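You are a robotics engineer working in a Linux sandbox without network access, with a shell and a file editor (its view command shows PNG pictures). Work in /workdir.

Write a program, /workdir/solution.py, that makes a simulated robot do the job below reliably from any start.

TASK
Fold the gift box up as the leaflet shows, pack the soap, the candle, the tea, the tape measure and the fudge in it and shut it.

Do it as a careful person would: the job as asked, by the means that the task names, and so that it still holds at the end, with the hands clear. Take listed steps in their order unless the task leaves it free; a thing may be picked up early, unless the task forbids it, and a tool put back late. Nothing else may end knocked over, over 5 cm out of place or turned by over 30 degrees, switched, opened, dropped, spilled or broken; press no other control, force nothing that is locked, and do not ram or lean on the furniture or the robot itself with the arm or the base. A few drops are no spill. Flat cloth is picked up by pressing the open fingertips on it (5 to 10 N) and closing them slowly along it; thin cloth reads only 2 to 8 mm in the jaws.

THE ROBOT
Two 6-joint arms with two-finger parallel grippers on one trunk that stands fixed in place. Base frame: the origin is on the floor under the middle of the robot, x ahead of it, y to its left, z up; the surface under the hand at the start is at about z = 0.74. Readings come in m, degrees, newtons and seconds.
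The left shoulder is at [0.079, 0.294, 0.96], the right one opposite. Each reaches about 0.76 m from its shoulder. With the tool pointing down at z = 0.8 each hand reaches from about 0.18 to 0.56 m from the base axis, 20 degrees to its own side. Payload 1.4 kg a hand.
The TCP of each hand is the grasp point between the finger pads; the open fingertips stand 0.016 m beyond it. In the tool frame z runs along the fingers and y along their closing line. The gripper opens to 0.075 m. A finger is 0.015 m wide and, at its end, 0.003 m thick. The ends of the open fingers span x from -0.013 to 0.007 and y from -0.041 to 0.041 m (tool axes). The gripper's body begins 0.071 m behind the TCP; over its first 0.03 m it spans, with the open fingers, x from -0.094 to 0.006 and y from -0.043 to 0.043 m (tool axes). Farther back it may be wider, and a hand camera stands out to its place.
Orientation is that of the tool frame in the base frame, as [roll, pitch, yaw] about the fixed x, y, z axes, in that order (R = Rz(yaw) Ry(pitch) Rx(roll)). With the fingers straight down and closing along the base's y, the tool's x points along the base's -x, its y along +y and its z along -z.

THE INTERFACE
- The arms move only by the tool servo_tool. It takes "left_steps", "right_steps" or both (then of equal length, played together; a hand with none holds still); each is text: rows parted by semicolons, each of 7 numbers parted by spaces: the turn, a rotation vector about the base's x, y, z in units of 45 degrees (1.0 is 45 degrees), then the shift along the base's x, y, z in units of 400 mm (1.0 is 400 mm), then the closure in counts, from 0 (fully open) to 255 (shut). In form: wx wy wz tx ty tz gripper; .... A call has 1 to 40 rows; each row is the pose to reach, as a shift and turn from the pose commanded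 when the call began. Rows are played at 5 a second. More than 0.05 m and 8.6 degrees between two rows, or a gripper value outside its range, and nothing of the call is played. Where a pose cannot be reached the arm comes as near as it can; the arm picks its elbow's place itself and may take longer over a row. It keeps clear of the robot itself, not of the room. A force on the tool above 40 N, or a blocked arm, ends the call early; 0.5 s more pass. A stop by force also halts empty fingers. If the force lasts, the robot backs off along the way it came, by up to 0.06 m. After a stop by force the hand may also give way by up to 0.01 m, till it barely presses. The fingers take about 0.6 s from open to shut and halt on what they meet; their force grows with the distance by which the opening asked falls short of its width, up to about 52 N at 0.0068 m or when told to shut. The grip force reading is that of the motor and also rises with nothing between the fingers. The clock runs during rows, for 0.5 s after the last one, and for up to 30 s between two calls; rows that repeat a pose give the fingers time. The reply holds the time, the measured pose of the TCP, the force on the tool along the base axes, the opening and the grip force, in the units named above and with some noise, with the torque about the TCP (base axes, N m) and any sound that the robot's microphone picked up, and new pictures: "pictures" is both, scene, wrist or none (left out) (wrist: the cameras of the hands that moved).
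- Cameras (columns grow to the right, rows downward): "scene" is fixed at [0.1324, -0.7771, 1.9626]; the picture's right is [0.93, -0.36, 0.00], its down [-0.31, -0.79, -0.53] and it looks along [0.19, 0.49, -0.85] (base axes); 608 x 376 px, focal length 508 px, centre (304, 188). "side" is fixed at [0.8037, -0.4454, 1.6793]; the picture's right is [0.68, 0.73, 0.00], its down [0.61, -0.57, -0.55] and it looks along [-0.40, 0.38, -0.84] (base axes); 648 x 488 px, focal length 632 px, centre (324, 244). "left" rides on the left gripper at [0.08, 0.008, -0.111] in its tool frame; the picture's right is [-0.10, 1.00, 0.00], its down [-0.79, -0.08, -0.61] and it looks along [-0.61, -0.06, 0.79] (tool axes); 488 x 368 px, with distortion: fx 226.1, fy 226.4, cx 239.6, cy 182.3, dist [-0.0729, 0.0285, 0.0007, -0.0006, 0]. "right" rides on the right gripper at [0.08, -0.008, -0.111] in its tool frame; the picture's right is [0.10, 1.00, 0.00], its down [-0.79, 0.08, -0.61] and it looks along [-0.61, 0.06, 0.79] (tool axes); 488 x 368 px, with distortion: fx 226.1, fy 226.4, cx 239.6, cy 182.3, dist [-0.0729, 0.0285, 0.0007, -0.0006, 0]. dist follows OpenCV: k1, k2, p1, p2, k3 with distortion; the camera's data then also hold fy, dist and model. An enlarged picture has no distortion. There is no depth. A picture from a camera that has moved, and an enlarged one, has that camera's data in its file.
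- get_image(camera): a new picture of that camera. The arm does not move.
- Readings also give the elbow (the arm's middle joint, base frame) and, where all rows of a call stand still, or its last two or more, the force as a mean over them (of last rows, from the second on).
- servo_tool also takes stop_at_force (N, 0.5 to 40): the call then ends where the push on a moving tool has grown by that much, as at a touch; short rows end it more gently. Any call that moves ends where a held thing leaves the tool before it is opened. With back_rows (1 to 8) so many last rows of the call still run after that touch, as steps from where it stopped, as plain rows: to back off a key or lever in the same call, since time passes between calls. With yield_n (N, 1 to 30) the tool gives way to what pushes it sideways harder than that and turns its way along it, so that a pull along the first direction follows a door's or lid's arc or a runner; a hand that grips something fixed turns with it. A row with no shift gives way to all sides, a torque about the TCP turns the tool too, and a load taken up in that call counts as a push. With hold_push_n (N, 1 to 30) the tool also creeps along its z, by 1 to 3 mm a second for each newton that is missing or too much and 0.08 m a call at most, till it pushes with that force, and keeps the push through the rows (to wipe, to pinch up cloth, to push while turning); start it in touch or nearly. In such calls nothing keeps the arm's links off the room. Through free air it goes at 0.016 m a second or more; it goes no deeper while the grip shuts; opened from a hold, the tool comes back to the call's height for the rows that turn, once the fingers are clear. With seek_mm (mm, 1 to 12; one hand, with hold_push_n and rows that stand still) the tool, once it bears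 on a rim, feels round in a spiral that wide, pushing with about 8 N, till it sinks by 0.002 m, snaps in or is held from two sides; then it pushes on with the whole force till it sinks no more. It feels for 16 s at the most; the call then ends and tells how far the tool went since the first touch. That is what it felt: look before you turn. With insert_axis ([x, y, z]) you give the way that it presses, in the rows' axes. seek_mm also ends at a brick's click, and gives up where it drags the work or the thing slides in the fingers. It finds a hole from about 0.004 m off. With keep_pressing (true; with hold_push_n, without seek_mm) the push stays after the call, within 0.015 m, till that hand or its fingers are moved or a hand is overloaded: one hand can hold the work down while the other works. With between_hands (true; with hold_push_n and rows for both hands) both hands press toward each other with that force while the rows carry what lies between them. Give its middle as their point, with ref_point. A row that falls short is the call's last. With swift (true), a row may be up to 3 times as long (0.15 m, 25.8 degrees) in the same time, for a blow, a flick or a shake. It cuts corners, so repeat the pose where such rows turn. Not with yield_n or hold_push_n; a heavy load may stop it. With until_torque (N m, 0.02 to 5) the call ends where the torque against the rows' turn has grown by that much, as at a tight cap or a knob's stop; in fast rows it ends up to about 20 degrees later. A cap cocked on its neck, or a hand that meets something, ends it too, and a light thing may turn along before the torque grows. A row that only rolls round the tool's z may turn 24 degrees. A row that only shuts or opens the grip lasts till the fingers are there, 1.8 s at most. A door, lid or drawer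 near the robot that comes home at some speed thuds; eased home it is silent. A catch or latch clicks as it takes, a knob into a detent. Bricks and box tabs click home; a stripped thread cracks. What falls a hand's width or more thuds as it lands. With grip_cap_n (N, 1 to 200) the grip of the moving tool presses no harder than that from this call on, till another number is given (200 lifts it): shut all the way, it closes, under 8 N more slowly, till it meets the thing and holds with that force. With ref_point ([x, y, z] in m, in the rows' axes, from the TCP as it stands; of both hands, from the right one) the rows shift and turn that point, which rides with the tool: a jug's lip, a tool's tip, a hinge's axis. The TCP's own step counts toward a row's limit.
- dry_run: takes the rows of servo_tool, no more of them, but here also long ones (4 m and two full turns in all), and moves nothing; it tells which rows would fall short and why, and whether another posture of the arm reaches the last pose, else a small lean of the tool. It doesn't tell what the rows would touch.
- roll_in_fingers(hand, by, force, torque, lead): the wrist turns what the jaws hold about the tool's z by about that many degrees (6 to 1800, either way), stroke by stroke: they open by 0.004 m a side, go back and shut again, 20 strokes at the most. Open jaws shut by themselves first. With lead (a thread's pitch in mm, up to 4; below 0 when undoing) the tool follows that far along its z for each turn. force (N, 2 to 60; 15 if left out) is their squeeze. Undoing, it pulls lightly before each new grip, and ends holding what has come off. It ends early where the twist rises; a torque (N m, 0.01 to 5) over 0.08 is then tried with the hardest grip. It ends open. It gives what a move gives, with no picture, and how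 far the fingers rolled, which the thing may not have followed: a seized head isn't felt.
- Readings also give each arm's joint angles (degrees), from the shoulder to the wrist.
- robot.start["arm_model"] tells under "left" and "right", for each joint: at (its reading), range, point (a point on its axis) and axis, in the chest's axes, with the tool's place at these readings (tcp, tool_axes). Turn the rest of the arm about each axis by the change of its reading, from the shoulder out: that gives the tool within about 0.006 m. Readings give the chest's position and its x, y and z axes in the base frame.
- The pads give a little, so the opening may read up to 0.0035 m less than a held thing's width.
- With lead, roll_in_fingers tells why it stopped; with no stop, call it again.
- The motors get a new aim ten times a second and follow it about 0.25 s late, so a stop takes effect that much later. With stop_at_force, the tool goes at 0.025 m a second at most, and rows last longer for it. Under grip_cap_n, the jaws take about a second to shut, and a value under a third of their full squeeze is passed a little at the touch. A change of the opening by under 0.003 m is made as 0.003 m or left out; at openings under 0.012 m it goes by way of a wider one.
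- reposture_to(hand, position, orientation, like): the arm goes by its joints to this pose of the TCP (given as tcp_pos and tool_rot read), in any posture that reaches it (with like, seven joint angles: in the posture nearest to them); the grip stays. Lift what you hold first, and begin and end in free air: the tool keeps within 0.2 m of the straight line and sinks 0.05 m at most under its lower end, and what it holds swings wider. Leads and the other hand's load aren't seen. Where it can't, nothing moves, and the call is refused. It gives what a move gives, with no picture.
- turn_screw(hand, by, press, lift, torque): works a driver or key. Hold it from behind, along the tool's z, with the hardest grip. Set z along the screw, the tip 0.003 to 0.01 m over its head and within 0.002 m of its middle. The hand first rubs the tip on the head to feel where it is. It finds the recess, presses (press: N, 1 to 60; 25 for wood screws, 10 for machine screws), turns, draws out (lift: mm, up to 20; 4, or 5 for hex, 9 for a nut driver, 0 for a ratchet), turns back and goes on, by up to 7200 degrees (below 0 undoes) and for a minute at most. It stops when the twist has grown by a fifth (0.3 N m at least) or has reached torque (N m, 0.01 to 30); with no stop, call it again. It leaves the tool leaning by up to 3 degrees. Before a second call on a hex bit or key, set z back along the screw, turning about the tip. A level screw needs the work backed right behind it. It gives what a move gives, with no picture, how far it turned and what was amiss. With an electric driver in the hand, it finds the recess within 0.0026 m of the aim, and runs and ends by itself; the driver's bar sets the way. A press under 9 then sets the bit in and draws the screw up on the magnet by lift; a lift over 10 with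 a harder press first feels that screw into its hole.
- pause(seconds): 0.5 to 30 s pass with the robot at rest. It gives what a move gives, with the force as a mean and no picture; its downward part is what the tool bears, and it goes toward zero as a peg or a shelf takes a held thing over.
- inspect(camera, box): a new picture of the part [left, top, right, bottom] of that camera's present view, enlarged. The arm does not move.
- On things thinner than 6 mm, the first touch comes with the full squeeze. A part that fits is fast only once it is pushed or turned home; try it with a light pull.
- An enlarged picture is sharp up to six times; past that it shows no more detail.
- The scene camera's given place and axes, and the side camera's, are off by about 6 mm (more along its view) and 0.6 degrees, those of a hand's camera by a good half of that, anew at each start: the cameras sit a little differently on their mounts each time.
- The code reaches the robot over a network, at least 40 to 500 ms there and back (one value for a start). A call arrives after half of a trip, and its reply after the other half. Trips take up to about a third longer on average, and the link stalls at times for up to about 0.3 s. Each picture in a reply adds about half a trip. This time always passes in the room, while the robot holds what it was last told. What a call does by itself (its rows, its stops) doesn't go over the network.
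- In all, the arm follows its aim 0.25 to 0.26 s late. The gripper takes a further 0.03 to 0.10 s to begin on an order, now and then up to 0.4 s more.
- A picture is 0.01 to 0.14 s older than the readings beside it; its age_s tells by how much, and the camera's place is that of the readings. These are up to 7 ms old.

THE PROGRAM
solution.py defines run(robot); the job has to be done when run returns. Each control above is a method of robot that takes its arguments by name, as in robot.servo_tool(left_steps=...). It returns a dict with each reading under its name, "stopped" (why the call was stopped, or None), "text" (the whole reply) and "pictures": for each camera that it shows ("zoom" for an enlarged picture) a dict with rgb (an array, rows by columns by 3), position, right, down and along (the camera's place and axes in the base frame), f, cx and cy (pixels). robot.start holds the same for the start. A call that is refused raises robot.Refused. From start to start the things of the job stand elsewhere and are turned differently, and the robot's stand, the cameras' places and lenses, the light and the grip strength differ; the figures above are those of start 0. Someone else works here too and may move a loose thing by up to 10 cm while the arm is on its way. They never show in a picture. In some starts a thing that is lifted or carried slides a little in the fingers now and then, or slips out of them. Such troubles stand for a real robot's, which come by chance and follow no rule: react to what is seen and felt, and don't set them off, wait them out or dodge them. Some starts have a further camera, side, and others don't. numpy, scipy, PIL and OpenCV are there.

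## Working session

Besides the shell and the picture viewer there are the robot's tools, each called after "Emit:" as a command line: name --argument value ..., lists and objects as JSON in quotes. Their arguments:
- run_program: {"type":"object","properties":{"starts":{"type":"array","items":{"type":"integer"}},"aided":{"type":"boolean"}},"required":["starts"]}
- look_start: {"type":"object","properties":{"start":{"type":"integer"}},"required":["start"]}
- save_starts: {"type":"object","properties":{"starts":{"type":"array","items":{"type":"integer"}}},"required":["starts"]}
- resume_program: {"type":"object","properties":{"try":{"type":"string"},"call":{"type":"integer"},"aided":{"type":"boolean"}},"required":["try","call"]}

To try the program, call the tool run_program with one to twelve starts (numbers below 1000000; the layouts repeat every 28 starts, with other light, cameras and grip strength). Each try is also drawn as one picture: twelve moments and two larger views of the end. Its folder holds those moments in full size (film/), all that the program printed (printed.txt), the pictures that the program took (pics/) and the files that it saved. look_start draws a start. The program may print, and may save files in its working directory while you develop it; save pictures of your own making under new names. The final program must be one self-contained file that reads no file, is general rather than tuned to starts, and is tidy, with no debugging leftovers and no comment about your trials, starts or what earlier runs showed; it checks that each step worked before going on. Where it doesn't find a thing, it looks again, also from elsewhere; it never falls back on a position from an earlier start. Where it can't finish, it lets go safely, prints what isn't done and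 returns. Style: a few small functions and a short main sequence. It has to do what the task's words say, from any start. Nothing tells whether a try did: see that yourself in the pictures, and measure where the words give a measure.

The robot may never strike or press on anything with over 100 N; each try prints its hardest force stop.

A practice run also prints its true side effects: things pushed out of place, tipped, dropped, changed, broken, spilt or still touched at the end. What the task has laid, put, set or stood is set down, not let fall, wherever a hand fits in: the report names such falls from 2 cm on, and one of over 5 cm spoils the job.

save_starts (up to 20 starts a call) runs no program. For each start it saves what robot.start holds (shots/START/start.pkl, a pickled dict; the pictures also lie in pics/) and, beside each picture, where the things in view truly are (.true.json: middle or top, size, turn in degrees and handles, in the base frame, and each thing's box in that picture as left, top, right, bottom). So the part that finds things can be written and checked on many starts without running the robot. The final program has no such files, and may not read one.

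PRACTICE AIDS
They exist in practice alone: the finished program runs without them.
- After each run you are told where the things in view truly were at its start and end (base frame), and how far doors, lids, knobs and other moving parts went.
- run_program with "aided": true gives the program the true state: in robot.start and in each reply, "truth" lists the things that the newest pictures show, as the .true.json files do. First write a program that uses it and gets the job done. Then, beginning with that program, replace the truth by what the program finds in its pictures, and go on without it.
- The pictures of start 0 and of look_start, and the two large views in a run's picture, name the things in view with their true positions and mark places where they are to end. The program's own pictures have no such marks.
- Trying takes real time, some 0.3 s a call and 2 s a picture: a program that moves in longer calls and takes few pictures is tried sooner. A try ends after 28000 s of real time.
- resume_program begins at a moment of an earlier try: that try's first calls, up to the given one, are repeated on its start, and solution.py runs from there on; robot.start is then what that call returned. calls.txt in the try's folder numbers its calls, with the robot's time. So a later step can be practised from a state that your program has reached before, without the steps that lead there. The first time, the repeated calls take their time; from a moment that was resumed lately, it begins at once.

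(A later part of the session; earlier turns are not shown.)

```bash
cd /workdir && cat parts.txt && wc -l dev/*.py && cat dev/lid.py && cat dev/main.py
```

```text
dev/kin.py dev/rig.py dev/box.py dev/things.py dev/view.py dev/sight.py dev/find.py dev/plan.py dev/look.py dev/slide.py dev/fold.py dev/tray.py dev/pack.py dev/lid.py dev/job.py dev/dbg.py tmp/e.py
    19 dev/aid.py
    52 dev/box.py
   138 dev/dbg.py
    34 dev/fake.py
   101 dev/find.py
   149 dev/fold.py
    37 dev/job.py
   150 dev/kin.py
   183 dev/lid.py
   149 dev/look.py
    22 dev/main.py
    77 dev/model0.py
   200 dev/pack.py
   269 dev/plan.py
   206 dev/rig.py
    54 dev/rig0.py
   239 dev/sight.py
   126 dev/slide.py
    29 dev/things.py
   220 dev/tray.py
    63 dev/view.py
  2517 total


# ---------------------------------------------------------------- shutting the lid

HANDOVER = 150
SPRUNG = {'BW': 47, 'LID': 45}

# The lid's swing, the outer fingertip's place before the flap's crease, its push on the flap, the other's on the lid, and the hand's lean.
TUCK = [(150, -.008, 8, 1.5, 20), (150, -.008, 10, 1.5, 20), (160, -.008, 10, 1.5, 20), (164, -.008, 9, 1.5, 20), (170, -.011, 7, 3, 8),
        (173, .002, 0, 4, 3), (178, .003, 0, 6, -5), (181, .003, 0, 9, -8), (181, .003, 0, 12, -8)]


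def swung(job, angle, low=False):
    """The panels' frames with the lid swung up so far from the table, 180 being shut. Under a push low down, the back wall bends first."""
    back = min(88, angle - 48) if low else np.interp(angle, (0, 40, 95, 130, 150, 180), (0, 30, 66, 80, 86, 88))
    return folded({**job.angles, 'BW': back, 'LID': angle - back})


def swing(job):
    return job.angles['BW'] + job.angles['LID']


def wall_holds(job, grip=True):
    """The hand grips the front wall from above, or stands before it as a stop, leaning out of the lid's way."""
    ways, place = [], shift(0, WALL, .027) if grip else shift(y=-.101) @ spin('x', 25)
    for yaw, slant in itertools.product((0, 180), (-24, -12, 0, 12, 24)):
        T = place @ spin('y', slant) @ spin('z', yaw) @ DOWN
        ways.append(Way(job.front, np.array([T, shift(z=.055) @ T]), .04 * grip, abs(slant) * .1, [place[:3, 3] * (1, 1, 0)], [8]))
    return ways


def flap_hold(job, B, angle, grip):
    """The flap between the fingers. A pull along the lid keeps it straight, so that it is the back wall that bends."""
    frames = swung(job, angle)
    T = B @ frames['LF'] @ shift(y=.017) @ spin('x', 90) @ spin('z', grip[0]) @ spin('y', grip[1])
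    return T, 0, np.r_[np.interp(angle, (3, 12, 35, 60), (0, 5, 5, 2)) * (B @ frames['LID'])[:3, 1], 0, 0, 0]


def flap_lifts(job):
    ways = []
    for *grip, top in itertools.product((0, 180), (-30, -15, 0, 15, 30), (63, 54, 45)):
        T = np.array([flap_hold(job, np.eye(4), angle, grip)[0] for angle in (0, top / 2, top)])
        ways.append(Way(OTHER[job.front], np.r_[T, T[:2] @ shift(z=-.05)], .04, abs(grip[1]) * .1 + (63 - top) ** 2 / 36, grip=grip, top=top))
    return ways


def from_behind(tip, lean, yaw, slant):
    return pose(tip) @ spin('x', -lean) @ spin('y', slant) @ spin('z', yaw) @ DOWN


def behind_lid(job, B, angle, grip, low):
    """The shut fingers on the lid's outside: low down if it stands, else from its far end they slide toward the crease as it comes over."""
    L = swung(job, angle, low)['LID']
    along, lean = .018 if low else np.interp(angle, (0, 100, HANDOVER), (.148, .148, .08)), np.interp(angle - 30 * low, (30, 90), (42, 30))
    tip = apply(L, (0, along, -CARD / 2 - .003 * np.cos(np.radians(angle / 2))))
    return B @ from_behind(tip, lean, *grip), 0, np.r_[(6 if low else .2 / along) * np.clip(angle / HANDOVER, 0, 1) * (B @ L)[:3, 2], 0, 0, 0]


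def behind_box(B, grip, gap, force=0., height=.038):
    return B @ from_behind((0, .098 + gap, height), 30, *grip), 0, np.r_[-force * B[:3, 1], 0, 0, 0]


def lid_sweeps(job):
    ways, low = [], swing(job) > 75
    angles = np.arange(max(6, swing(job) - 33), HANDOVER - 12 * low + 1, 3)
    for grip in itertools.product((0, 180), (-30, -15, 0, 15, 30)):
        T = np.array([behind_lid(job, np.eye(4), angle, grip, low)[0] for angle in np.linspace(*angles[[0, -1]], 5)] + [behind_box(np.eye(4), grip, 0)[0]])
        ways.append(Way(OTHER[job.front], np.r_[T, T[:2] @ shift(z=-.06)], 0, abs(grip[1]) * .05, grip=grip, angles=angles, low=low))
    return ways


def astride_edge(job, B, grip, angle, out, tuck=0., press=1.5, lean=20):
    """The open hand across the lid's front edge: one fingertip on the lid, the other before the flap, so far out from its crease."""
    L = B @ swung(job, angle)['LID'] @ shift(0, WIDTH['LID'] + out - .07, -CARD / 2)
    T = L @ spin('x', lean) @ shift(y=WIDE / 2) @ spin('y', grip[1]) @ spin('z', grip[0])
    return T, WIDE, wrench(T, (apply(L @ spin('x', lean), (0, WIDE, 0)), -tuck * L[:3, 1]), (L[:3, 3], press * L[:3, 2]))


def flap_tucks(job):
    ways = []
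    for grip in itertools.product((0, 180), (-30, -15, 0, 15, 30)):
        T = np.array([astride_edge(job, np.eye(4), grip, *key)[0] for key in (TUCK[-1], TUCK[3], TUCK[0], (HANDOVER, .036))])
        ways.append(Way(job.front, np.r_[T, shift(z=.05) @ T[-1:]], WIDE, abs(grip[1]) * .1, forces=[12], grip=grip))
    return ways


def hold_wall(job, way):
    T, above = way.poses(job.box)
    travel(job, way.hand, above, way.width)
    job.move(way.hand, T, step=.012)
    job.grip(way.hand, 0, 5, grip_cap_n=40)
    job.play(way.hand, [(T, 0, down(force)) for force in (2, 4, 6, 8, 8)])
    note(job, 'holds wall')


def leave_wall(job, way):
    arm = job.arms[way.hand]
    job.play(way.hand, [(arm.goal, 0, FREE)] * 2 + [(arm.goal, .75 * way.width, FREE)] * 3, grip_cap_n=200)
    job.move(way.hand, shift(z=.035) @ arm.goal, pose(job.box[:3, :3] @ (0, -.1, .06)) @ arm.goal, step=.015)


def raise_lid(job, hold, way):
    """Lift the lid by its flap, so that it stays high enough for a fingertip to get under it."""
    rows = [flap_hold(job, job.box, angle, way.grip) for angle in np.arange(swing(job), way.top + 1, 3)]
    rest(job, way.hand)
    hold_wall(job, hold)
    travel(job, way.hand, rows[0][0] @ shift(z=-.055), .04)
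    job.move(way.hand, rows[0][0], step=.012)
    job.grip(way.hand, 0, 5, grip_cap_n=30)
    job.angles.update(BW=17, LID=0)
    job.play(way.hand, rows + rows[-1:] * 3); note(job, 'lifted')
    job.play(way.hand, [(T, 0, FREE) for T, *_ in rows[:int(.3 * len(rows)):-2]])
    back_off(job, way.hand, .05, .055)
    leave_wall(job, hold)


def sweep_lid(job, way, hold):
    """Push the lid up and over, while the other hand holds the box for as long as the lid leaves it room."""
    hand, rows = way.hand, [behind_lid(job, job.box, angle, way.grip, way.low) for angle in way.angles]
    behind, held = pose(.06 * job.box[:3, 1]) @ rows[0][0], len(rows) if way.low else (way.angles < 118).sum()
    hold_wall(job, hold)
    travel(job, hand, shift(z=.08) @ behind, 0, height=.07)
    job.move(hand, behind, rows[0][0], step=.02)
    job.play(hand, rows[:held]); note(job, 'swept')
    job.angles.update(SPRUNG)
    leave_wall(job, hold)
    rest(job, hold.hand)
    job.play(hand, rows[held - 1:]); note(job, 'swept')


def tuck_flap(job, way, sweep):
    """One hand takes the lid over, folds the flap in and lowers it behind the front wall, while the other backs the box."""
    hand, B, flap = way.hand, job.box, np.radians(job.angles['LF'])
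    edge = functools.partial(astride_edge, job, B, way.grip)
    meets, clear = .025 / np.tan(flap) + .002, .04 * np.cos(flap) + .016
    travel(job, hand, shift(z=.05) @ edge(HANDOVER, clear)[0], WIDE, height=.12)
    job.play(hand, job.line(hand, edge(HANDOVER, clear)[0], step=.01) + [edge(HANDOVER, clear)] * 2)
    note(job, 'taken over')
    goal = job.arms[sweep.hand].goal
    job.move(sweep.hand, pose(B[:3, :3] @ (0, .01, .02)) @ goal, behind_box(B, sweep.grip, .02, 0, .085)[0], behind_box(B, sweep.grip, .015)[0], step=.02)
    keys = [(HANDOVER, clear, 0, 1.5, 20), (HANDOVER, meets, 0, 1.5, 20)] + TUCK
    for k, (a, b) in enumerate(zip(keys, keys[1:])):
        steps = np.linspace(a, b, 7)[1:]
        job.play_together({hand: [edge(*key) for key in steps], sweep.hand: [behind_box(B, sweep.grip, 0, key[2]) for key in steps]})
        note(job, 'key %d' % k)
    easing = [edge(180, .003, 0, press, -8) for press in (8, 4, 0)]
    job.play(hand, easing + job.line(hand, shift(z=.05) @ easing[-1][0], step=.008, hold=2)); note(job, 'up')
    job.move(sweep.hand, behind_box(B, sweep.grip, .02)[0], behind_box(B, sweep.grip, .03, 0, .09)[0], step=.015)


def find_lid(job):
    """With the arms out of the way, see whether the lid has stayed shut or how far it has sprung back."""
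    for hand in SIDE:
        rest(job, hand)
    states = [{**job.angles, 'BW': back, 'LID': lid} for back, lid in ((17, 0), (45, 0), (45, 22), (47, 45), (20, 45), (70, 60), (88, 90))]
    view = picture(job, 'scene', apply(job.box, np.vstack([rim(angles) for angles in states])))
    job.angles = job.sight.likeliest(view, job.box, states)
    look_at_box(job, job.front, {name: job.angles[name] for name in SPRUNG}, .015)


def shut_lid(job):
    for tries in range(6):
        if swing(job) > 170:
            return
        if swing(job) < 9 - min(tries, 2):
            fold_up(job, *[name for name in ('LLW', 'RLW') if job.angles[name] < 83])
            hold, lift, *_ = arrange(job, lambda: [wall_holds(job), flap_lifts(job), lid_sweeps(job), flap_tucks(job)])
            log('lift', lift.grip, lift.top)
            with attempt(job, lift.hand, SPRUNG):
                raise_lid(job, hold, lift)
            continue
        sweep, tuck, hold = arrange(job, lambda: [lid_sweeps(job), flap_tucks(job), wall_holds(job, swing(job) <= 75)])
        log('sweep', sweep.grip, sweep.low, 'tuck', tuck.grip, 'BW %.0f LID %.0f' % (job.angles['BW'], job.angles['LID'])); checkpoint(job, str(_N[0]), 0); log('BEFORE SWEEP', _N[0])
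        try:
            sweep_lid(job, sweep, hold)
            tuck_flap(job, tuck, sweep)
        except Trouble as trouble:
            log('trying again:', str(trouble)[:60])
            lift_hands(job)
        find_lid(job)
        fixed_view(job, at=(0, 0, .04), w=100); log(true_angles(job.now))
    if swing(job) < 170:
        raise Trouble('the lid does not stay shut')


STEPS = {'finding the box and the things': survey,
         'making room': clear_table,
         'folding the sides up': lambda job: fold_up(job, 'LS', 'RS'),
         'turning the ears in': fold_ears,
         'rolling the front wall in': lock_front,
         "folding the lid's flap and wings up": lambda job: fold_up(job, 'LF', 'LLW', 'RLW'),
         'packing': pack_all,
         'shutting the lid': shut_lid}


def run(robot):
    job, left = Job(robot), list(STEPS)
    try:
        while left:
            persist(job, STEPS[left[0]])
            left.pop(0)
        print('The box is folded, packed and shut.')
    except Trouble as trouble:
        print('Stopped, as %s. Not done: %s.' % (trouble, ', '.join(left)))
        take_hands_away(job)
```

```bash
cd /workdir && cat dev/tray.py && cat dev/fold.py
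```

```text
# ---------------------------------------------------------------- ears and front wall: one hand works, one holds the box down


WALL = -.088
BEND.update(RFE=161, LFE=161, RBE=164, LBE=164)
STANDS.update(RFE=84, LFE=84, RBE=86, LBE=86)


def pins(hand, places):
    def way(x, y):
        poses = lambda B: upright(hand, apply(B, [(x, y, CARD), (x, y, .07)]), 4, 14)
        return Way(hand, poses, .06, abs(x) * 40, [(x, y, 0)], [14])
    return [way(x, y) for x, y in places]


def pin(job, work, poses, force):
    """Hold the box down with the other hand's fingertips, as far from the working hand as need be."""
    def worth(way):
        T = way.poses(job.box)[0]
        gap = min(clear_of_box(T, way.width, apply(poses, hand_points(.05)).reshape(-1, 3)), clear_of_box(poses, .05, apply(T, hand_points(way.width))))
        return min(work.beside(job, way, job.box[None])[0], 12) - 400 * max(0, .05 - gap), gap
    way = max(work.holds, key=worth)
    T, above = way.poses(job.box)
    note(job, 'pin at %s: %s' % (way.rests, np.round(worth(way), 3)))
    rest(job, work.hand)
    travel(job, way.hand, above, way.width)
    job.move(way.hand, shift(z=.01) @ T, step=.02)
    job.press(way.hand, T, down(force))


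def ear_hold(job, name, flip, angles):
    """Poses that hold an ear by its faces from above, its side wall upright. A hand that bulges toward the crease keeps farther off."""
    E = np.array([folded({**job.angles, PANELS[name][0]: 90, name: angle})[name] for angle in angles])
    along, height, slant = (.044, .025, 0) if flip > 0 else (.05, .029, -12)
    return planar(*apply(E, (0, along, 0))[:, :2].T, np.degrees(np.arctan2(flip * E[:, 1, 1], flip * E[:, 0, 1]))) @ shift(z=height) @ spin('y', slant) @ DOWN


def ear_turns(job, name):
    hand = job.front if name[1] == 'F' else OTHER[job.front]
    places = itertools.product((-.03, .03), (.17, .22) if name[1] == 'F' else (-.045,) if job.angles['FW'] > 10 else (-.17,))
    ways, holds = [], pins(OTHER[hand], places)
    for flip in (1, -1) if job.angles[name] < 60 else (1,):
        T = ear_hold(job, name, flip, np.r_[np.linspace(job.angles[name], BEND[name], 4), 90])
        ways.append(Way(hand, np.r_[T, shift(z=.045) @ T[[0, -1]]], .03, 1.5 * (1 - flip), holds=holds, flip=flip))
    return ways


def turn_ear(job, name, way):
    hand = way.hand
    T = job.box @ ear_hold(job, name, way.flip, np.r_[np.arange(job.angles[name], BEND[name], 6), [BEND[name]] * 10, np.linspace(BEND[name], 96, 10)])
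    pin(job, way, T, 14)
    seen, stood = (apply(job.box @ folded({**job.angles, **side})[name], (0, .044, 0)) for side in ({}, {PANELS[name][0]: 90}))
    over = shift(*2 * (seen - stood)[:2]) @ T[0]
    travel(job, hand, shift(z=.05) @ over, .065)
    job.move(hand, over, step=.015)
    job.play(hand, [(between(over, T[0], t), .065 * (1 - t), FREE) for t in (.2, .4, .6, .8, 1, 1)], grip_cap_n=20)
    job.grip(hand, 0, 4)
    note(job, 'holds %s flip %d' % (name, way.flip))
    if job.opening(hand) < .001:
        raise Trouble('the ear is not between the fingers')
    job.play(hand, [(P, 0, FREE) for P in T[:-10]]); note(job, 'top')
    job.angles[name] = 88
    job.play(hand, [(P, 0, FREE) for P in T[-10:]])
    back_off(job, hand, .035)
    back_off(job, OTHER[hand])


def fold_ear(job, name, later):
    for turns in range(5):
        if job.angles[name] > STANDS[name] - 2 * max(0, turns - 1):
            return
        way, = arrange(job, lambda: [ear_turns(job, name)], lambda: [ear_turns(job, other) for other in later])
        with attempt(job, way.hand, [name]):
            turn_ear(job, name, way)
    raise Trouble('the ear %s does not stay in' % name)


def fold_ears(job):
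    for name, *later in (('RFE', 'LFE'), ('LFE',), ('RBE', 'LBE'), ('LBE',)):
        fold_ear(job, name, later)


# Front wall's angle, fold, place on the inner wall, hand's lean, gap to the front wall, push of the inner finger and of the outer one.
ROLL = [(90, 22, .024, -20, .03, 8, 0), (90, 45, .025, -20, .03, 9, 0), (89, 65, .028, -20, .03, 9, 0), (84, 82, .028, -20, .028, 9.5, -1),
        (82, 98, .028, -19, .02, 10, -1), (82, 112, .029, -16, .007, 10, 0), (83, 126, .031, -12, 0, 10, 3), (84, 140, .033, -8, 0, 9, 6),
        (86, 150, .036, -5, 0, 9, 9)]


def begun(job):
    return job.angles['FW'] > 30 or tilt(job, 'IW') > 45


class Front(Straddle):
    """The hand across the front wall, which rises together with the inner wall as one long flap."""

    REACH = WIDTH['FW'] + WIDTH['WT'] + WIDTH['IW']

    def __init__(self, job, flip, slant):
        super().__init__(job, 'FW', 0, flip, slant)
        self.wall, self.fold = (job.angles['FW'], min(tilt(job, 'IW'), 125)) if begun(job) else (45, 11)

    def by_outer(self, B, outer, lean, opening, force=(0, 0, 0)):
        return self.jaws(B, outer - opening * unit(lean), lean, opening, (outer, force))

    def lifting(self, B):
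        """The outer finger slips under the flap's edge and carries it up."""
        rows = [self.by_outer(B, vec(0, self.REACH + .014, z), -35, .05) for z in (.06, .04, .025, .012, .006, .002)]
        rows += [self.by_outer(B, vec(0, self.REACH + y, 0), -35, .05, (0, -2, -3)) for y in np.arange(.014, -.009, -.0025)]
        for angle in np.arange(2, 89, 3.5):
            radius, lean, opening, thrust = (np.interp(angle, (0, 40, 88), v) for v in ((.096, .086, .084), (-35, -30, -15), (.05, .04, .03), (4, 2, 0)))
            rows.append(self.by_outer(B, radius * unit(angle), lean, opening, 3 * min(1, angle / 12) * unit(angle + 90) - thrust * unit(angle)))
        return rows + rows[-1:] * 2 + [self.by_outer(B, radius * unit(angle), -15, .03) for radius, angle in ((.09, 70), (.1, 55), (.12, 50), (.14, 50))]

    def wiping(self, B, wall, fold, along, lean, gap, press, inward):
        """The inner fingertip presses on the inner wall, so far along it, and the outer one keeps a gap from the front wall or backs it."""
        out = unit(wall - 90)
        inner = WIDTH['FW'] * unit(wall) + WIDTH['WT'] * unit(wall + min(.8 * fold, 80)) + along * unit(wall + fold) + CARD / 2 * unit(wall + fold - 90)
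        opening = (CARD / 2 + gap - inner @ out) / (unit(lean) @ out)
        return self.jaws(B, inner, lean, opening, (inner, press * unit(wall + 90 + fold)), (inner + opening * unit(lean), -inward * out))

    def rolling(self, B):
        """The wall's top bends first, till it lies on the ears, then the inner wall. A roll that has sprung open is first stood up by the outer finger."""
        if self.fold < 50:
            keys = [(self.wall - 24, self.fold, .023, -20, .03, 0, 0), (self.wall + 12, self.fold, .021, -20, .03, 2, 0), (90, self.fold, .021, -20, .03, 3, 0)]
            rows, keys = [], keys + [key for key in ROLL if key[1] > self.fold]
        else:
            rows = [self.by_outer(B, .04 * unit(angle) + CARD / 2 * unit(angle - 90), np.interp(angle, (50, 90), (-35, -22)), WIDE, 4 * ramp(angle, self.wall, 90) * unit(angle + 90))
                    for angle in np.arange(self.wall - 22, 91, 4)]
            keys = [(90, self.fold - 20, .03, -22, 0, 0, 4)] + [(*key[:4], 0, key[5], max(3, key[6])) for key in ROLL if key[1] > self.fold]
        rows += [self.wiping(B, *key) for a, b in zip(keys, keys[1:]) for key in np.linspace(a, b, 4, endpoint=False)] + [self.wiping(B, *keys[-1])]
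        return [(rows[0][0] @ shift(z=-back), *rows[0][1:]) for back in (.07, .045, .02)] + rows

    def pinching(self, B, *keys):
        """The fingers on both sides of the rolled wall, for each opening, height, push down and lean toward the inside."""
        rows = [self.by_outer(B, vec(0, CARD / 2, height), lean, max(width, .011), (0, -3, -downward)) for width, height, downward, lean in keys]
        return [(T, key[0], push) for (T, _, push), key in zip(rows, keys)]


def front_rolls(job):
    ways, holds = [], []
    for yaw, slant in ((0, -15), (180, 15), (0, 0), (180, 0), (270, 0)):
        T = shift(0, .025, CARD) @ spin('y', slant) @ spin('x', -26 if slant or yaw == 270 else -16) @ spin('z', yaw) @ DOWN
        holds.append(Way(OTHER[job.front], np.array([T, shift(z=.07) @ T]), 0, 0 if slant else 3, [(0, .025, 0)], [18]))
    for flip, slant in itertools.product((1, -1), (-15, 0, 15)):
        front = Front(job, flip, slant)
        rows = front.pinching(np.eye(4), (.02, .004, 0, 0)) + front.rolling(np.eye(4))[::-1] + ([] if begun(job) else front.lifting(np.eye(4)))
        ways.append(Way(job.front, np.array([row[0] for row in rows[::6]]), .05, abs(slant) * .2, [(0, -.085, 0), (0, -.21, 0)], [14], holds, front=front))
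    return ways


def roll_front(job, way):
    """Roll the inner wall over till its tabs meet the floor, pinch it at its foot, which brings them over their slots, and draw it down."""
    hand, other, front = way.hand, job.arms[OTHER[way.hand]], way.front
    lifting, rolling = front.lifting(job.box), front.rolling(job.box)
    pin(job, way, np.array([row[0] for row in lifting + rolling]), 18)
    pinned = other.goal, other.width, other.push

    def work(rows, cap):
        with contextlib.suppress(Slipped):
            job.play_together({hand: rows, other.hand: [pinned] * len(rows)}, grip_cap_n=cap)
        note(job, 'rolling')

    if not begun(job):
        travel(job, hand, lifting[0][0], lifting[0][1], height=.06)
        job.play(hand, lifting); note(job, 'let go')
        job.angles.update(tilted('IW', 12), FW=44)
    travel(job, hand, rolling[0][0], rolling[0][1], height=.08)
    job.play(hand, rolling[:-24], grip_cap_n=14); note(job, 'rolled')
    job.angles.update(tilted('IW', 93), FW=50)
    for k in range(-24, 0, 4):
        work(rolling[k:][:4] + [rolling[k + 3]], 14)
    for _ in range(3):
        work(front.pinching(job.box, *((.031, .005, force, 0) for force in (4, 8, 12, 16, 16, 16))), 200)
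        work(front.pinching(job.box, *((width, .005, 1, 0) for width in (.026, .02, .014, 0, 0, 0, 0, 0))), 200)
        if .0065 < job.opening(hand) < .013:
            job.angles.update(tilted('IW', 178), FW=89, RS=89, LS=89, RFE=90, LFE=90)
            work(front.pinching(job.box, *[(.013, .022, 0, 0)] * 5), 200)
            work(front.pinching(job.box, *[(0, .022, 0, 0)] * 5, *[(0, .02, 22 * part, 12 * part) for part in (.2, .4, .6, .8, 1, 1, 1, 1, .5, 0)]), 16)
            if job.clicks:
                break
    back_off(job, hand, .03 if job.clicks else WIDE)
    back_off(job, other.hand)


def wall_presses(job):
    ways = []
    for hand, yaw, slant in itertools.product(SIDE, (90, 270), (-10, 0, 10)):
        T = shift(0, WALL + .001, .052) @ spin('y', slant) @ spin('z', yaw) @ DOWN
        ways.append(Way(hand, np.array([T, shift(z=.03) @ T]), 0, abs(slant) * .2, [(0, WALL, 0)], [22]))
    return ways


def seat_front(job, way):
    T, above = way.poses(job.box)
    rest(job, OTHER[way.hand])
    travel(job, way.hand, above, 0, height=.08)
    job.move(way.hand, shift(z=.012) @ T, step=.01)
    job.settle(way.hand)
    job.press(way.hand, T, down(26)); note(job, 'seated')
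    back_off(job, way.hand)


def lock_front(job):
    for tries in range(5):
        if job.clicks:
            break
        if tries % 2 and job.angles['FW'] > 78 and tilt(job, 'IW') > 160:
            step, ways = seat_front, wall_presses
        else:
            step, ways = roll_front, front_rolls
            if not begun(job):
                fold_panel(job, 'IW')
        way, = arrange(job, lambda: [ways(job)])
        with attempt(job, way.hand, ['FW', 'IW']):
            step(job, way)
    if not job.clicks:
        raise Trouble('the inner wall does not click in')
    job.angles.update(FW=90, WT=90, IW=90)


# ---------------------------------------------------------------- folding a panel up between the fingers

BEND = {'RS': 162, 'LS': 162, 'IW': 45, 'RLW': 167, 'LLW': 167, 'LF': 124}
STANDS = {'RS': 85, 'LS': 85, 'IW': 4.5, 'RLW': 87, 'LLW': 87, 'LF': 52}


def unit(degrees):
    return np.array([0, np.cos(np.radians(degrees)), np.sin(np.radians(degrees))])


def tilt(job, name):
    return job.angles[name] + job.angles['WT'] * (name == 'IW')


def tilted(name, angle):
    """The angles of the creases that bend when a panel is tilted so far; the inner wall has two."""
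    return {'WT': angle / 2, 'IW': angle / 2} if name == 'IW' else {name: angle}


class Straddle:
    """The hand astride a crease, closing across it. Points are in the crease's frame, with y outward and z up."""

    def __init__(self, job, name, along, flip, slant):
        self.name = name
        self.crease = folded({**job.angles, **tilted(name, 0)})[next(iter(tilted(name, 0)))] @ shift(along)
        self.turn = spin('z', 90 - 90 * flip) @ spin('y', -slant)

    def edge(self, angle):
        """The lower corner of the panel's free edge."""
        return (self.name == 'IW') * WIDTH['WT'] * unit(angle / 2) + WIDTH[self.name] * unit(angle) + CARD / 2 * unit(angle - 90)

    def jaws(self, B, inner, lean, opening, *forces):
        """Pose, opening and push, given the inner fingertip's place and the lean toward the inside."""
        H = B @ self.crease
        T = H @ pose(inner + opening / 2 * unit(lean) + (0, 0, .003 * max(0, unit(lean)[2]))) @ spin('x', 180 + lean) @ self.turn
        return T, opening, FREE + wrench(T, *((apply(H, p), H[:3, :3] @ f) for p, f in forces))


class Stroke(Straddle):
    """One fingertip holds the card down inside a crease, while the other finger brings the panel up and over.

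    The panel's edge cannot slide on the pad until it stands steeply to the closing line, so at first the
    hand rolls with it. A flat panel thus rises only a little; the next stroke gets farther round it."""

    def __init__(self, job, name, along, flip, slant, most):
        super().__init__(job, name, along, flip, slant)
        self.start, self.force = tilt(job, name), 23
        self.flat = self.edge(self.start)[2] < .0045
        free = WIDE - self.edge(self.start)[1]
        self.most = min(most, 30 if self.flat else 90)
        self.plan(max(.012, free / 2 - .002) if self.flat else np.clip(free - .008, .012, WIDTH[name] + .008))

    def plan(self, inside):
        """The panel's angles and the hand's leans, with the inner fingertip so far inside the crease."""
        self.inner, self.steps, most, width = np.array([0, -inside, CARD / 2]), [], self.most, WIDTH[self.name]
        grip = 0 if self.flat else (self.edge(self.start) - self.inner)[2]
        for angle in np.arange(self.start, BEND[self.name] + 1.75, 3.5):
            span, over = self.edge(angle) - self.inner, .8 * width * unit(angle) + CARD / 2 * unit(angle - 90) - self.inner
            rolling = np.degrees(np.arctan2(span[2], span[1]) - np.arcsin(min(1, grip / norm(span))))
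            if (rolling > most + 1 and angle - most < 58) or (angle - 90 > most and (inside * unit(most)[2] < .019 or inside < width * unit(180 - angle)[1] + .005)):
                break
            lean = min(most, max(rolling, angle - 85))
            self.steps.append((angle, lean if angle < 130 else min(lean, np.degrees(np.arctan2(over[2], over[1])))))

    def touch(self, angle, lean):
        """Where the outer finger meets the panel."""
        beyond = (self.edge(angle) - self.inner) @ unit(lean + 90) / (unit(angle) @ unit(lean + 90))
        return self.edge(angle) - unit(angle) * (beyond if angle - 90 > lean else 0)

    def row(self, B, angle, lean, opening=None, part=1):
        outer, bend = self.touch(angle, lean), min(1, (angle - self.start) / 12)
        lift = CREASE / norm(outer) * bend * unit(angle + 90)
        return self.jaws(B, self.inner, lean, opening or (outer - self.inner) @ unit(lean), (outer, lift), (self.inner, (0, -4 * bend, -part * self.force) - lift))


def strokes(job, name):
    ways, card = [], rim(job.angles, .01, without=[name, 'IW', 'WT'])
    span = {'RS': .045, 'LS': .045, 'IW': 0}.get(name, .03)
    for along, flip, slant, most in itertools.product({-span, 0, span}, (1, -1), (-24, -12, 0, 12, 24), (38, 30)):
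        stroke = Stroke(job, name, along, flip, slant, most)
        steepest = max(stroke.steps, key=lambda step: step[::-1])
        first, last = (stroke.row(np.eye(4), *step, WIDE)[0] for step in (stroke.steps[0], steepest))
        keys = np.array([first, stroke.row(np.eye(4), *steepest)[0], shift(z=.06) @ first, last @ shift(z=-.04)])
        gap = min(clear_of_box(T, width, card) for T, width in zip(keys, (WIDE, .03, WIDE, WIDE)))
        if gap > 0:
            cost = abs(along) * 30 + (slant / 12) ** 2 + (38 - most) * .5 + 500 * max(0, .006 - gap)
            rests = apply(stroke.crease, [stroke.inner, stroke.edge(0) * stroke.flat])
            ways += [Way(hand, keys, (.07, .035, .07, .07), cost, rests, [21, 15], stroke=stroke) for hand in SIDE]
    return ways


def close_on_edge(job, hand, stroke):
    """Come down astride the crease and close on the panel's edge. A low panel stops the jaws, which tells where the inner finger stands."""
    first, low = stroke.steps[0], stroke.start < 27
    T, _, push = stroke.row(job.box, first[0], -1 * stroke.flat, WIDE)
    travel(job, hand, shift(z=.07) @ T, WIDE, height=.06)
    job.settle(hand, .004)
    job.move(hand, shift(z=.009) @ T, step=.012)
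    job.settle(hand)
    job.plant(hand, T, push)
    note(job, 'pressed %s inside %.0f to %.0f lean %.0f' % (stroke.name, -1000 * stroke.inner[1], *stroke.steps[-1]))
    eased = 1 - np.clip(job.force(hand)[2] - stroke.force - 3, 0, 5) / stroke.force
    stroke.force *= eased
    span, push = stroke.row(job.box, *first)[1], push * eased
    rows = [(T, width, push) if stroke.flat else stroke.row(job.box, *first, width) for width in np.linspace(WIDE, span, 5)]
    rows += [(rows[-1][0], span - (.014 if low else .006), rows[-1][2])] * (5 if low else 2)
    job.play(hand, rows, grip_cap_n=18 if stroke.flat else 14 if stroke.steps[-1][0] < 135 else 20)
    note(job, 'closed')
    if job.opening(hand) < span - .011:
        raise Trouble('the finger missed the edge')
    if low and not stroke.flat:
        stroke.plan(max(.01, job.opening(hand) + .001 - span - stroke.inner[1]))


def make_stroke(job, hand, stroke):
    rest(job, OTHER[hand])
    close_on_edge(job, hand, stroke)
    rows, tight = [stroke.row(job.box, *step) for step in stroke.steps], .014 if stroke.flat else .003
    job.angles.update(tilted(stroke.name, .6 * (stroke.steps[-1][0] - (24 if stroke.name == 'IW' else 12))))
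    with contextlib.suppress(Slipped):
        job.play(hand, [(T, width - tight, push) for T, width, push in rows[1:] + rows[-1:] * 4])
    note(job, 'top')
    steepest = max(stroke.steps, key=lambda step: step[::-1])
    opening = np.r_[np.arange(stroke.row(job.box, *steepest)[1], WIDE, .004), WIDE]
    job.play(hand, rows[:stroke.steps.index(steepest):-2] + [stroke.row(job.box, *steepest, width, .87) for width in opening])
    back_off(job, hand, WIDE, .04)


def fold_panel(job, name):
    whole, stops = 0, job.stops
    for _ in range(18):
        if tilt(job, name) > STANDS[name] * (.95 if whole > 1 else 1):
            return
        way, = arrange(job, lambda: [strokes(job, name)], lambda: [strokes(imagined(job, **{name: 45}), name)] * (name != 'IW'))
        way.stroke.force -= 2 * min(2, job.stops - stops)
        with attempt(job, way.hand, [name]):
            make_stroke(job, way.hand, way.stroke)
            whole += way.stroke.steps[-1][0] > BEND[name] - 4
    raise Trouble('the panel %s does not stay up' % name)


def fold_up(job, *names):
    """Fold these panels up, the handiest first."""
    names = list(names)
    while names:
        names.sort(key=lambda name: best(job, strokes(job, name))[1])
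        fold_panel(job, names.pop())
```

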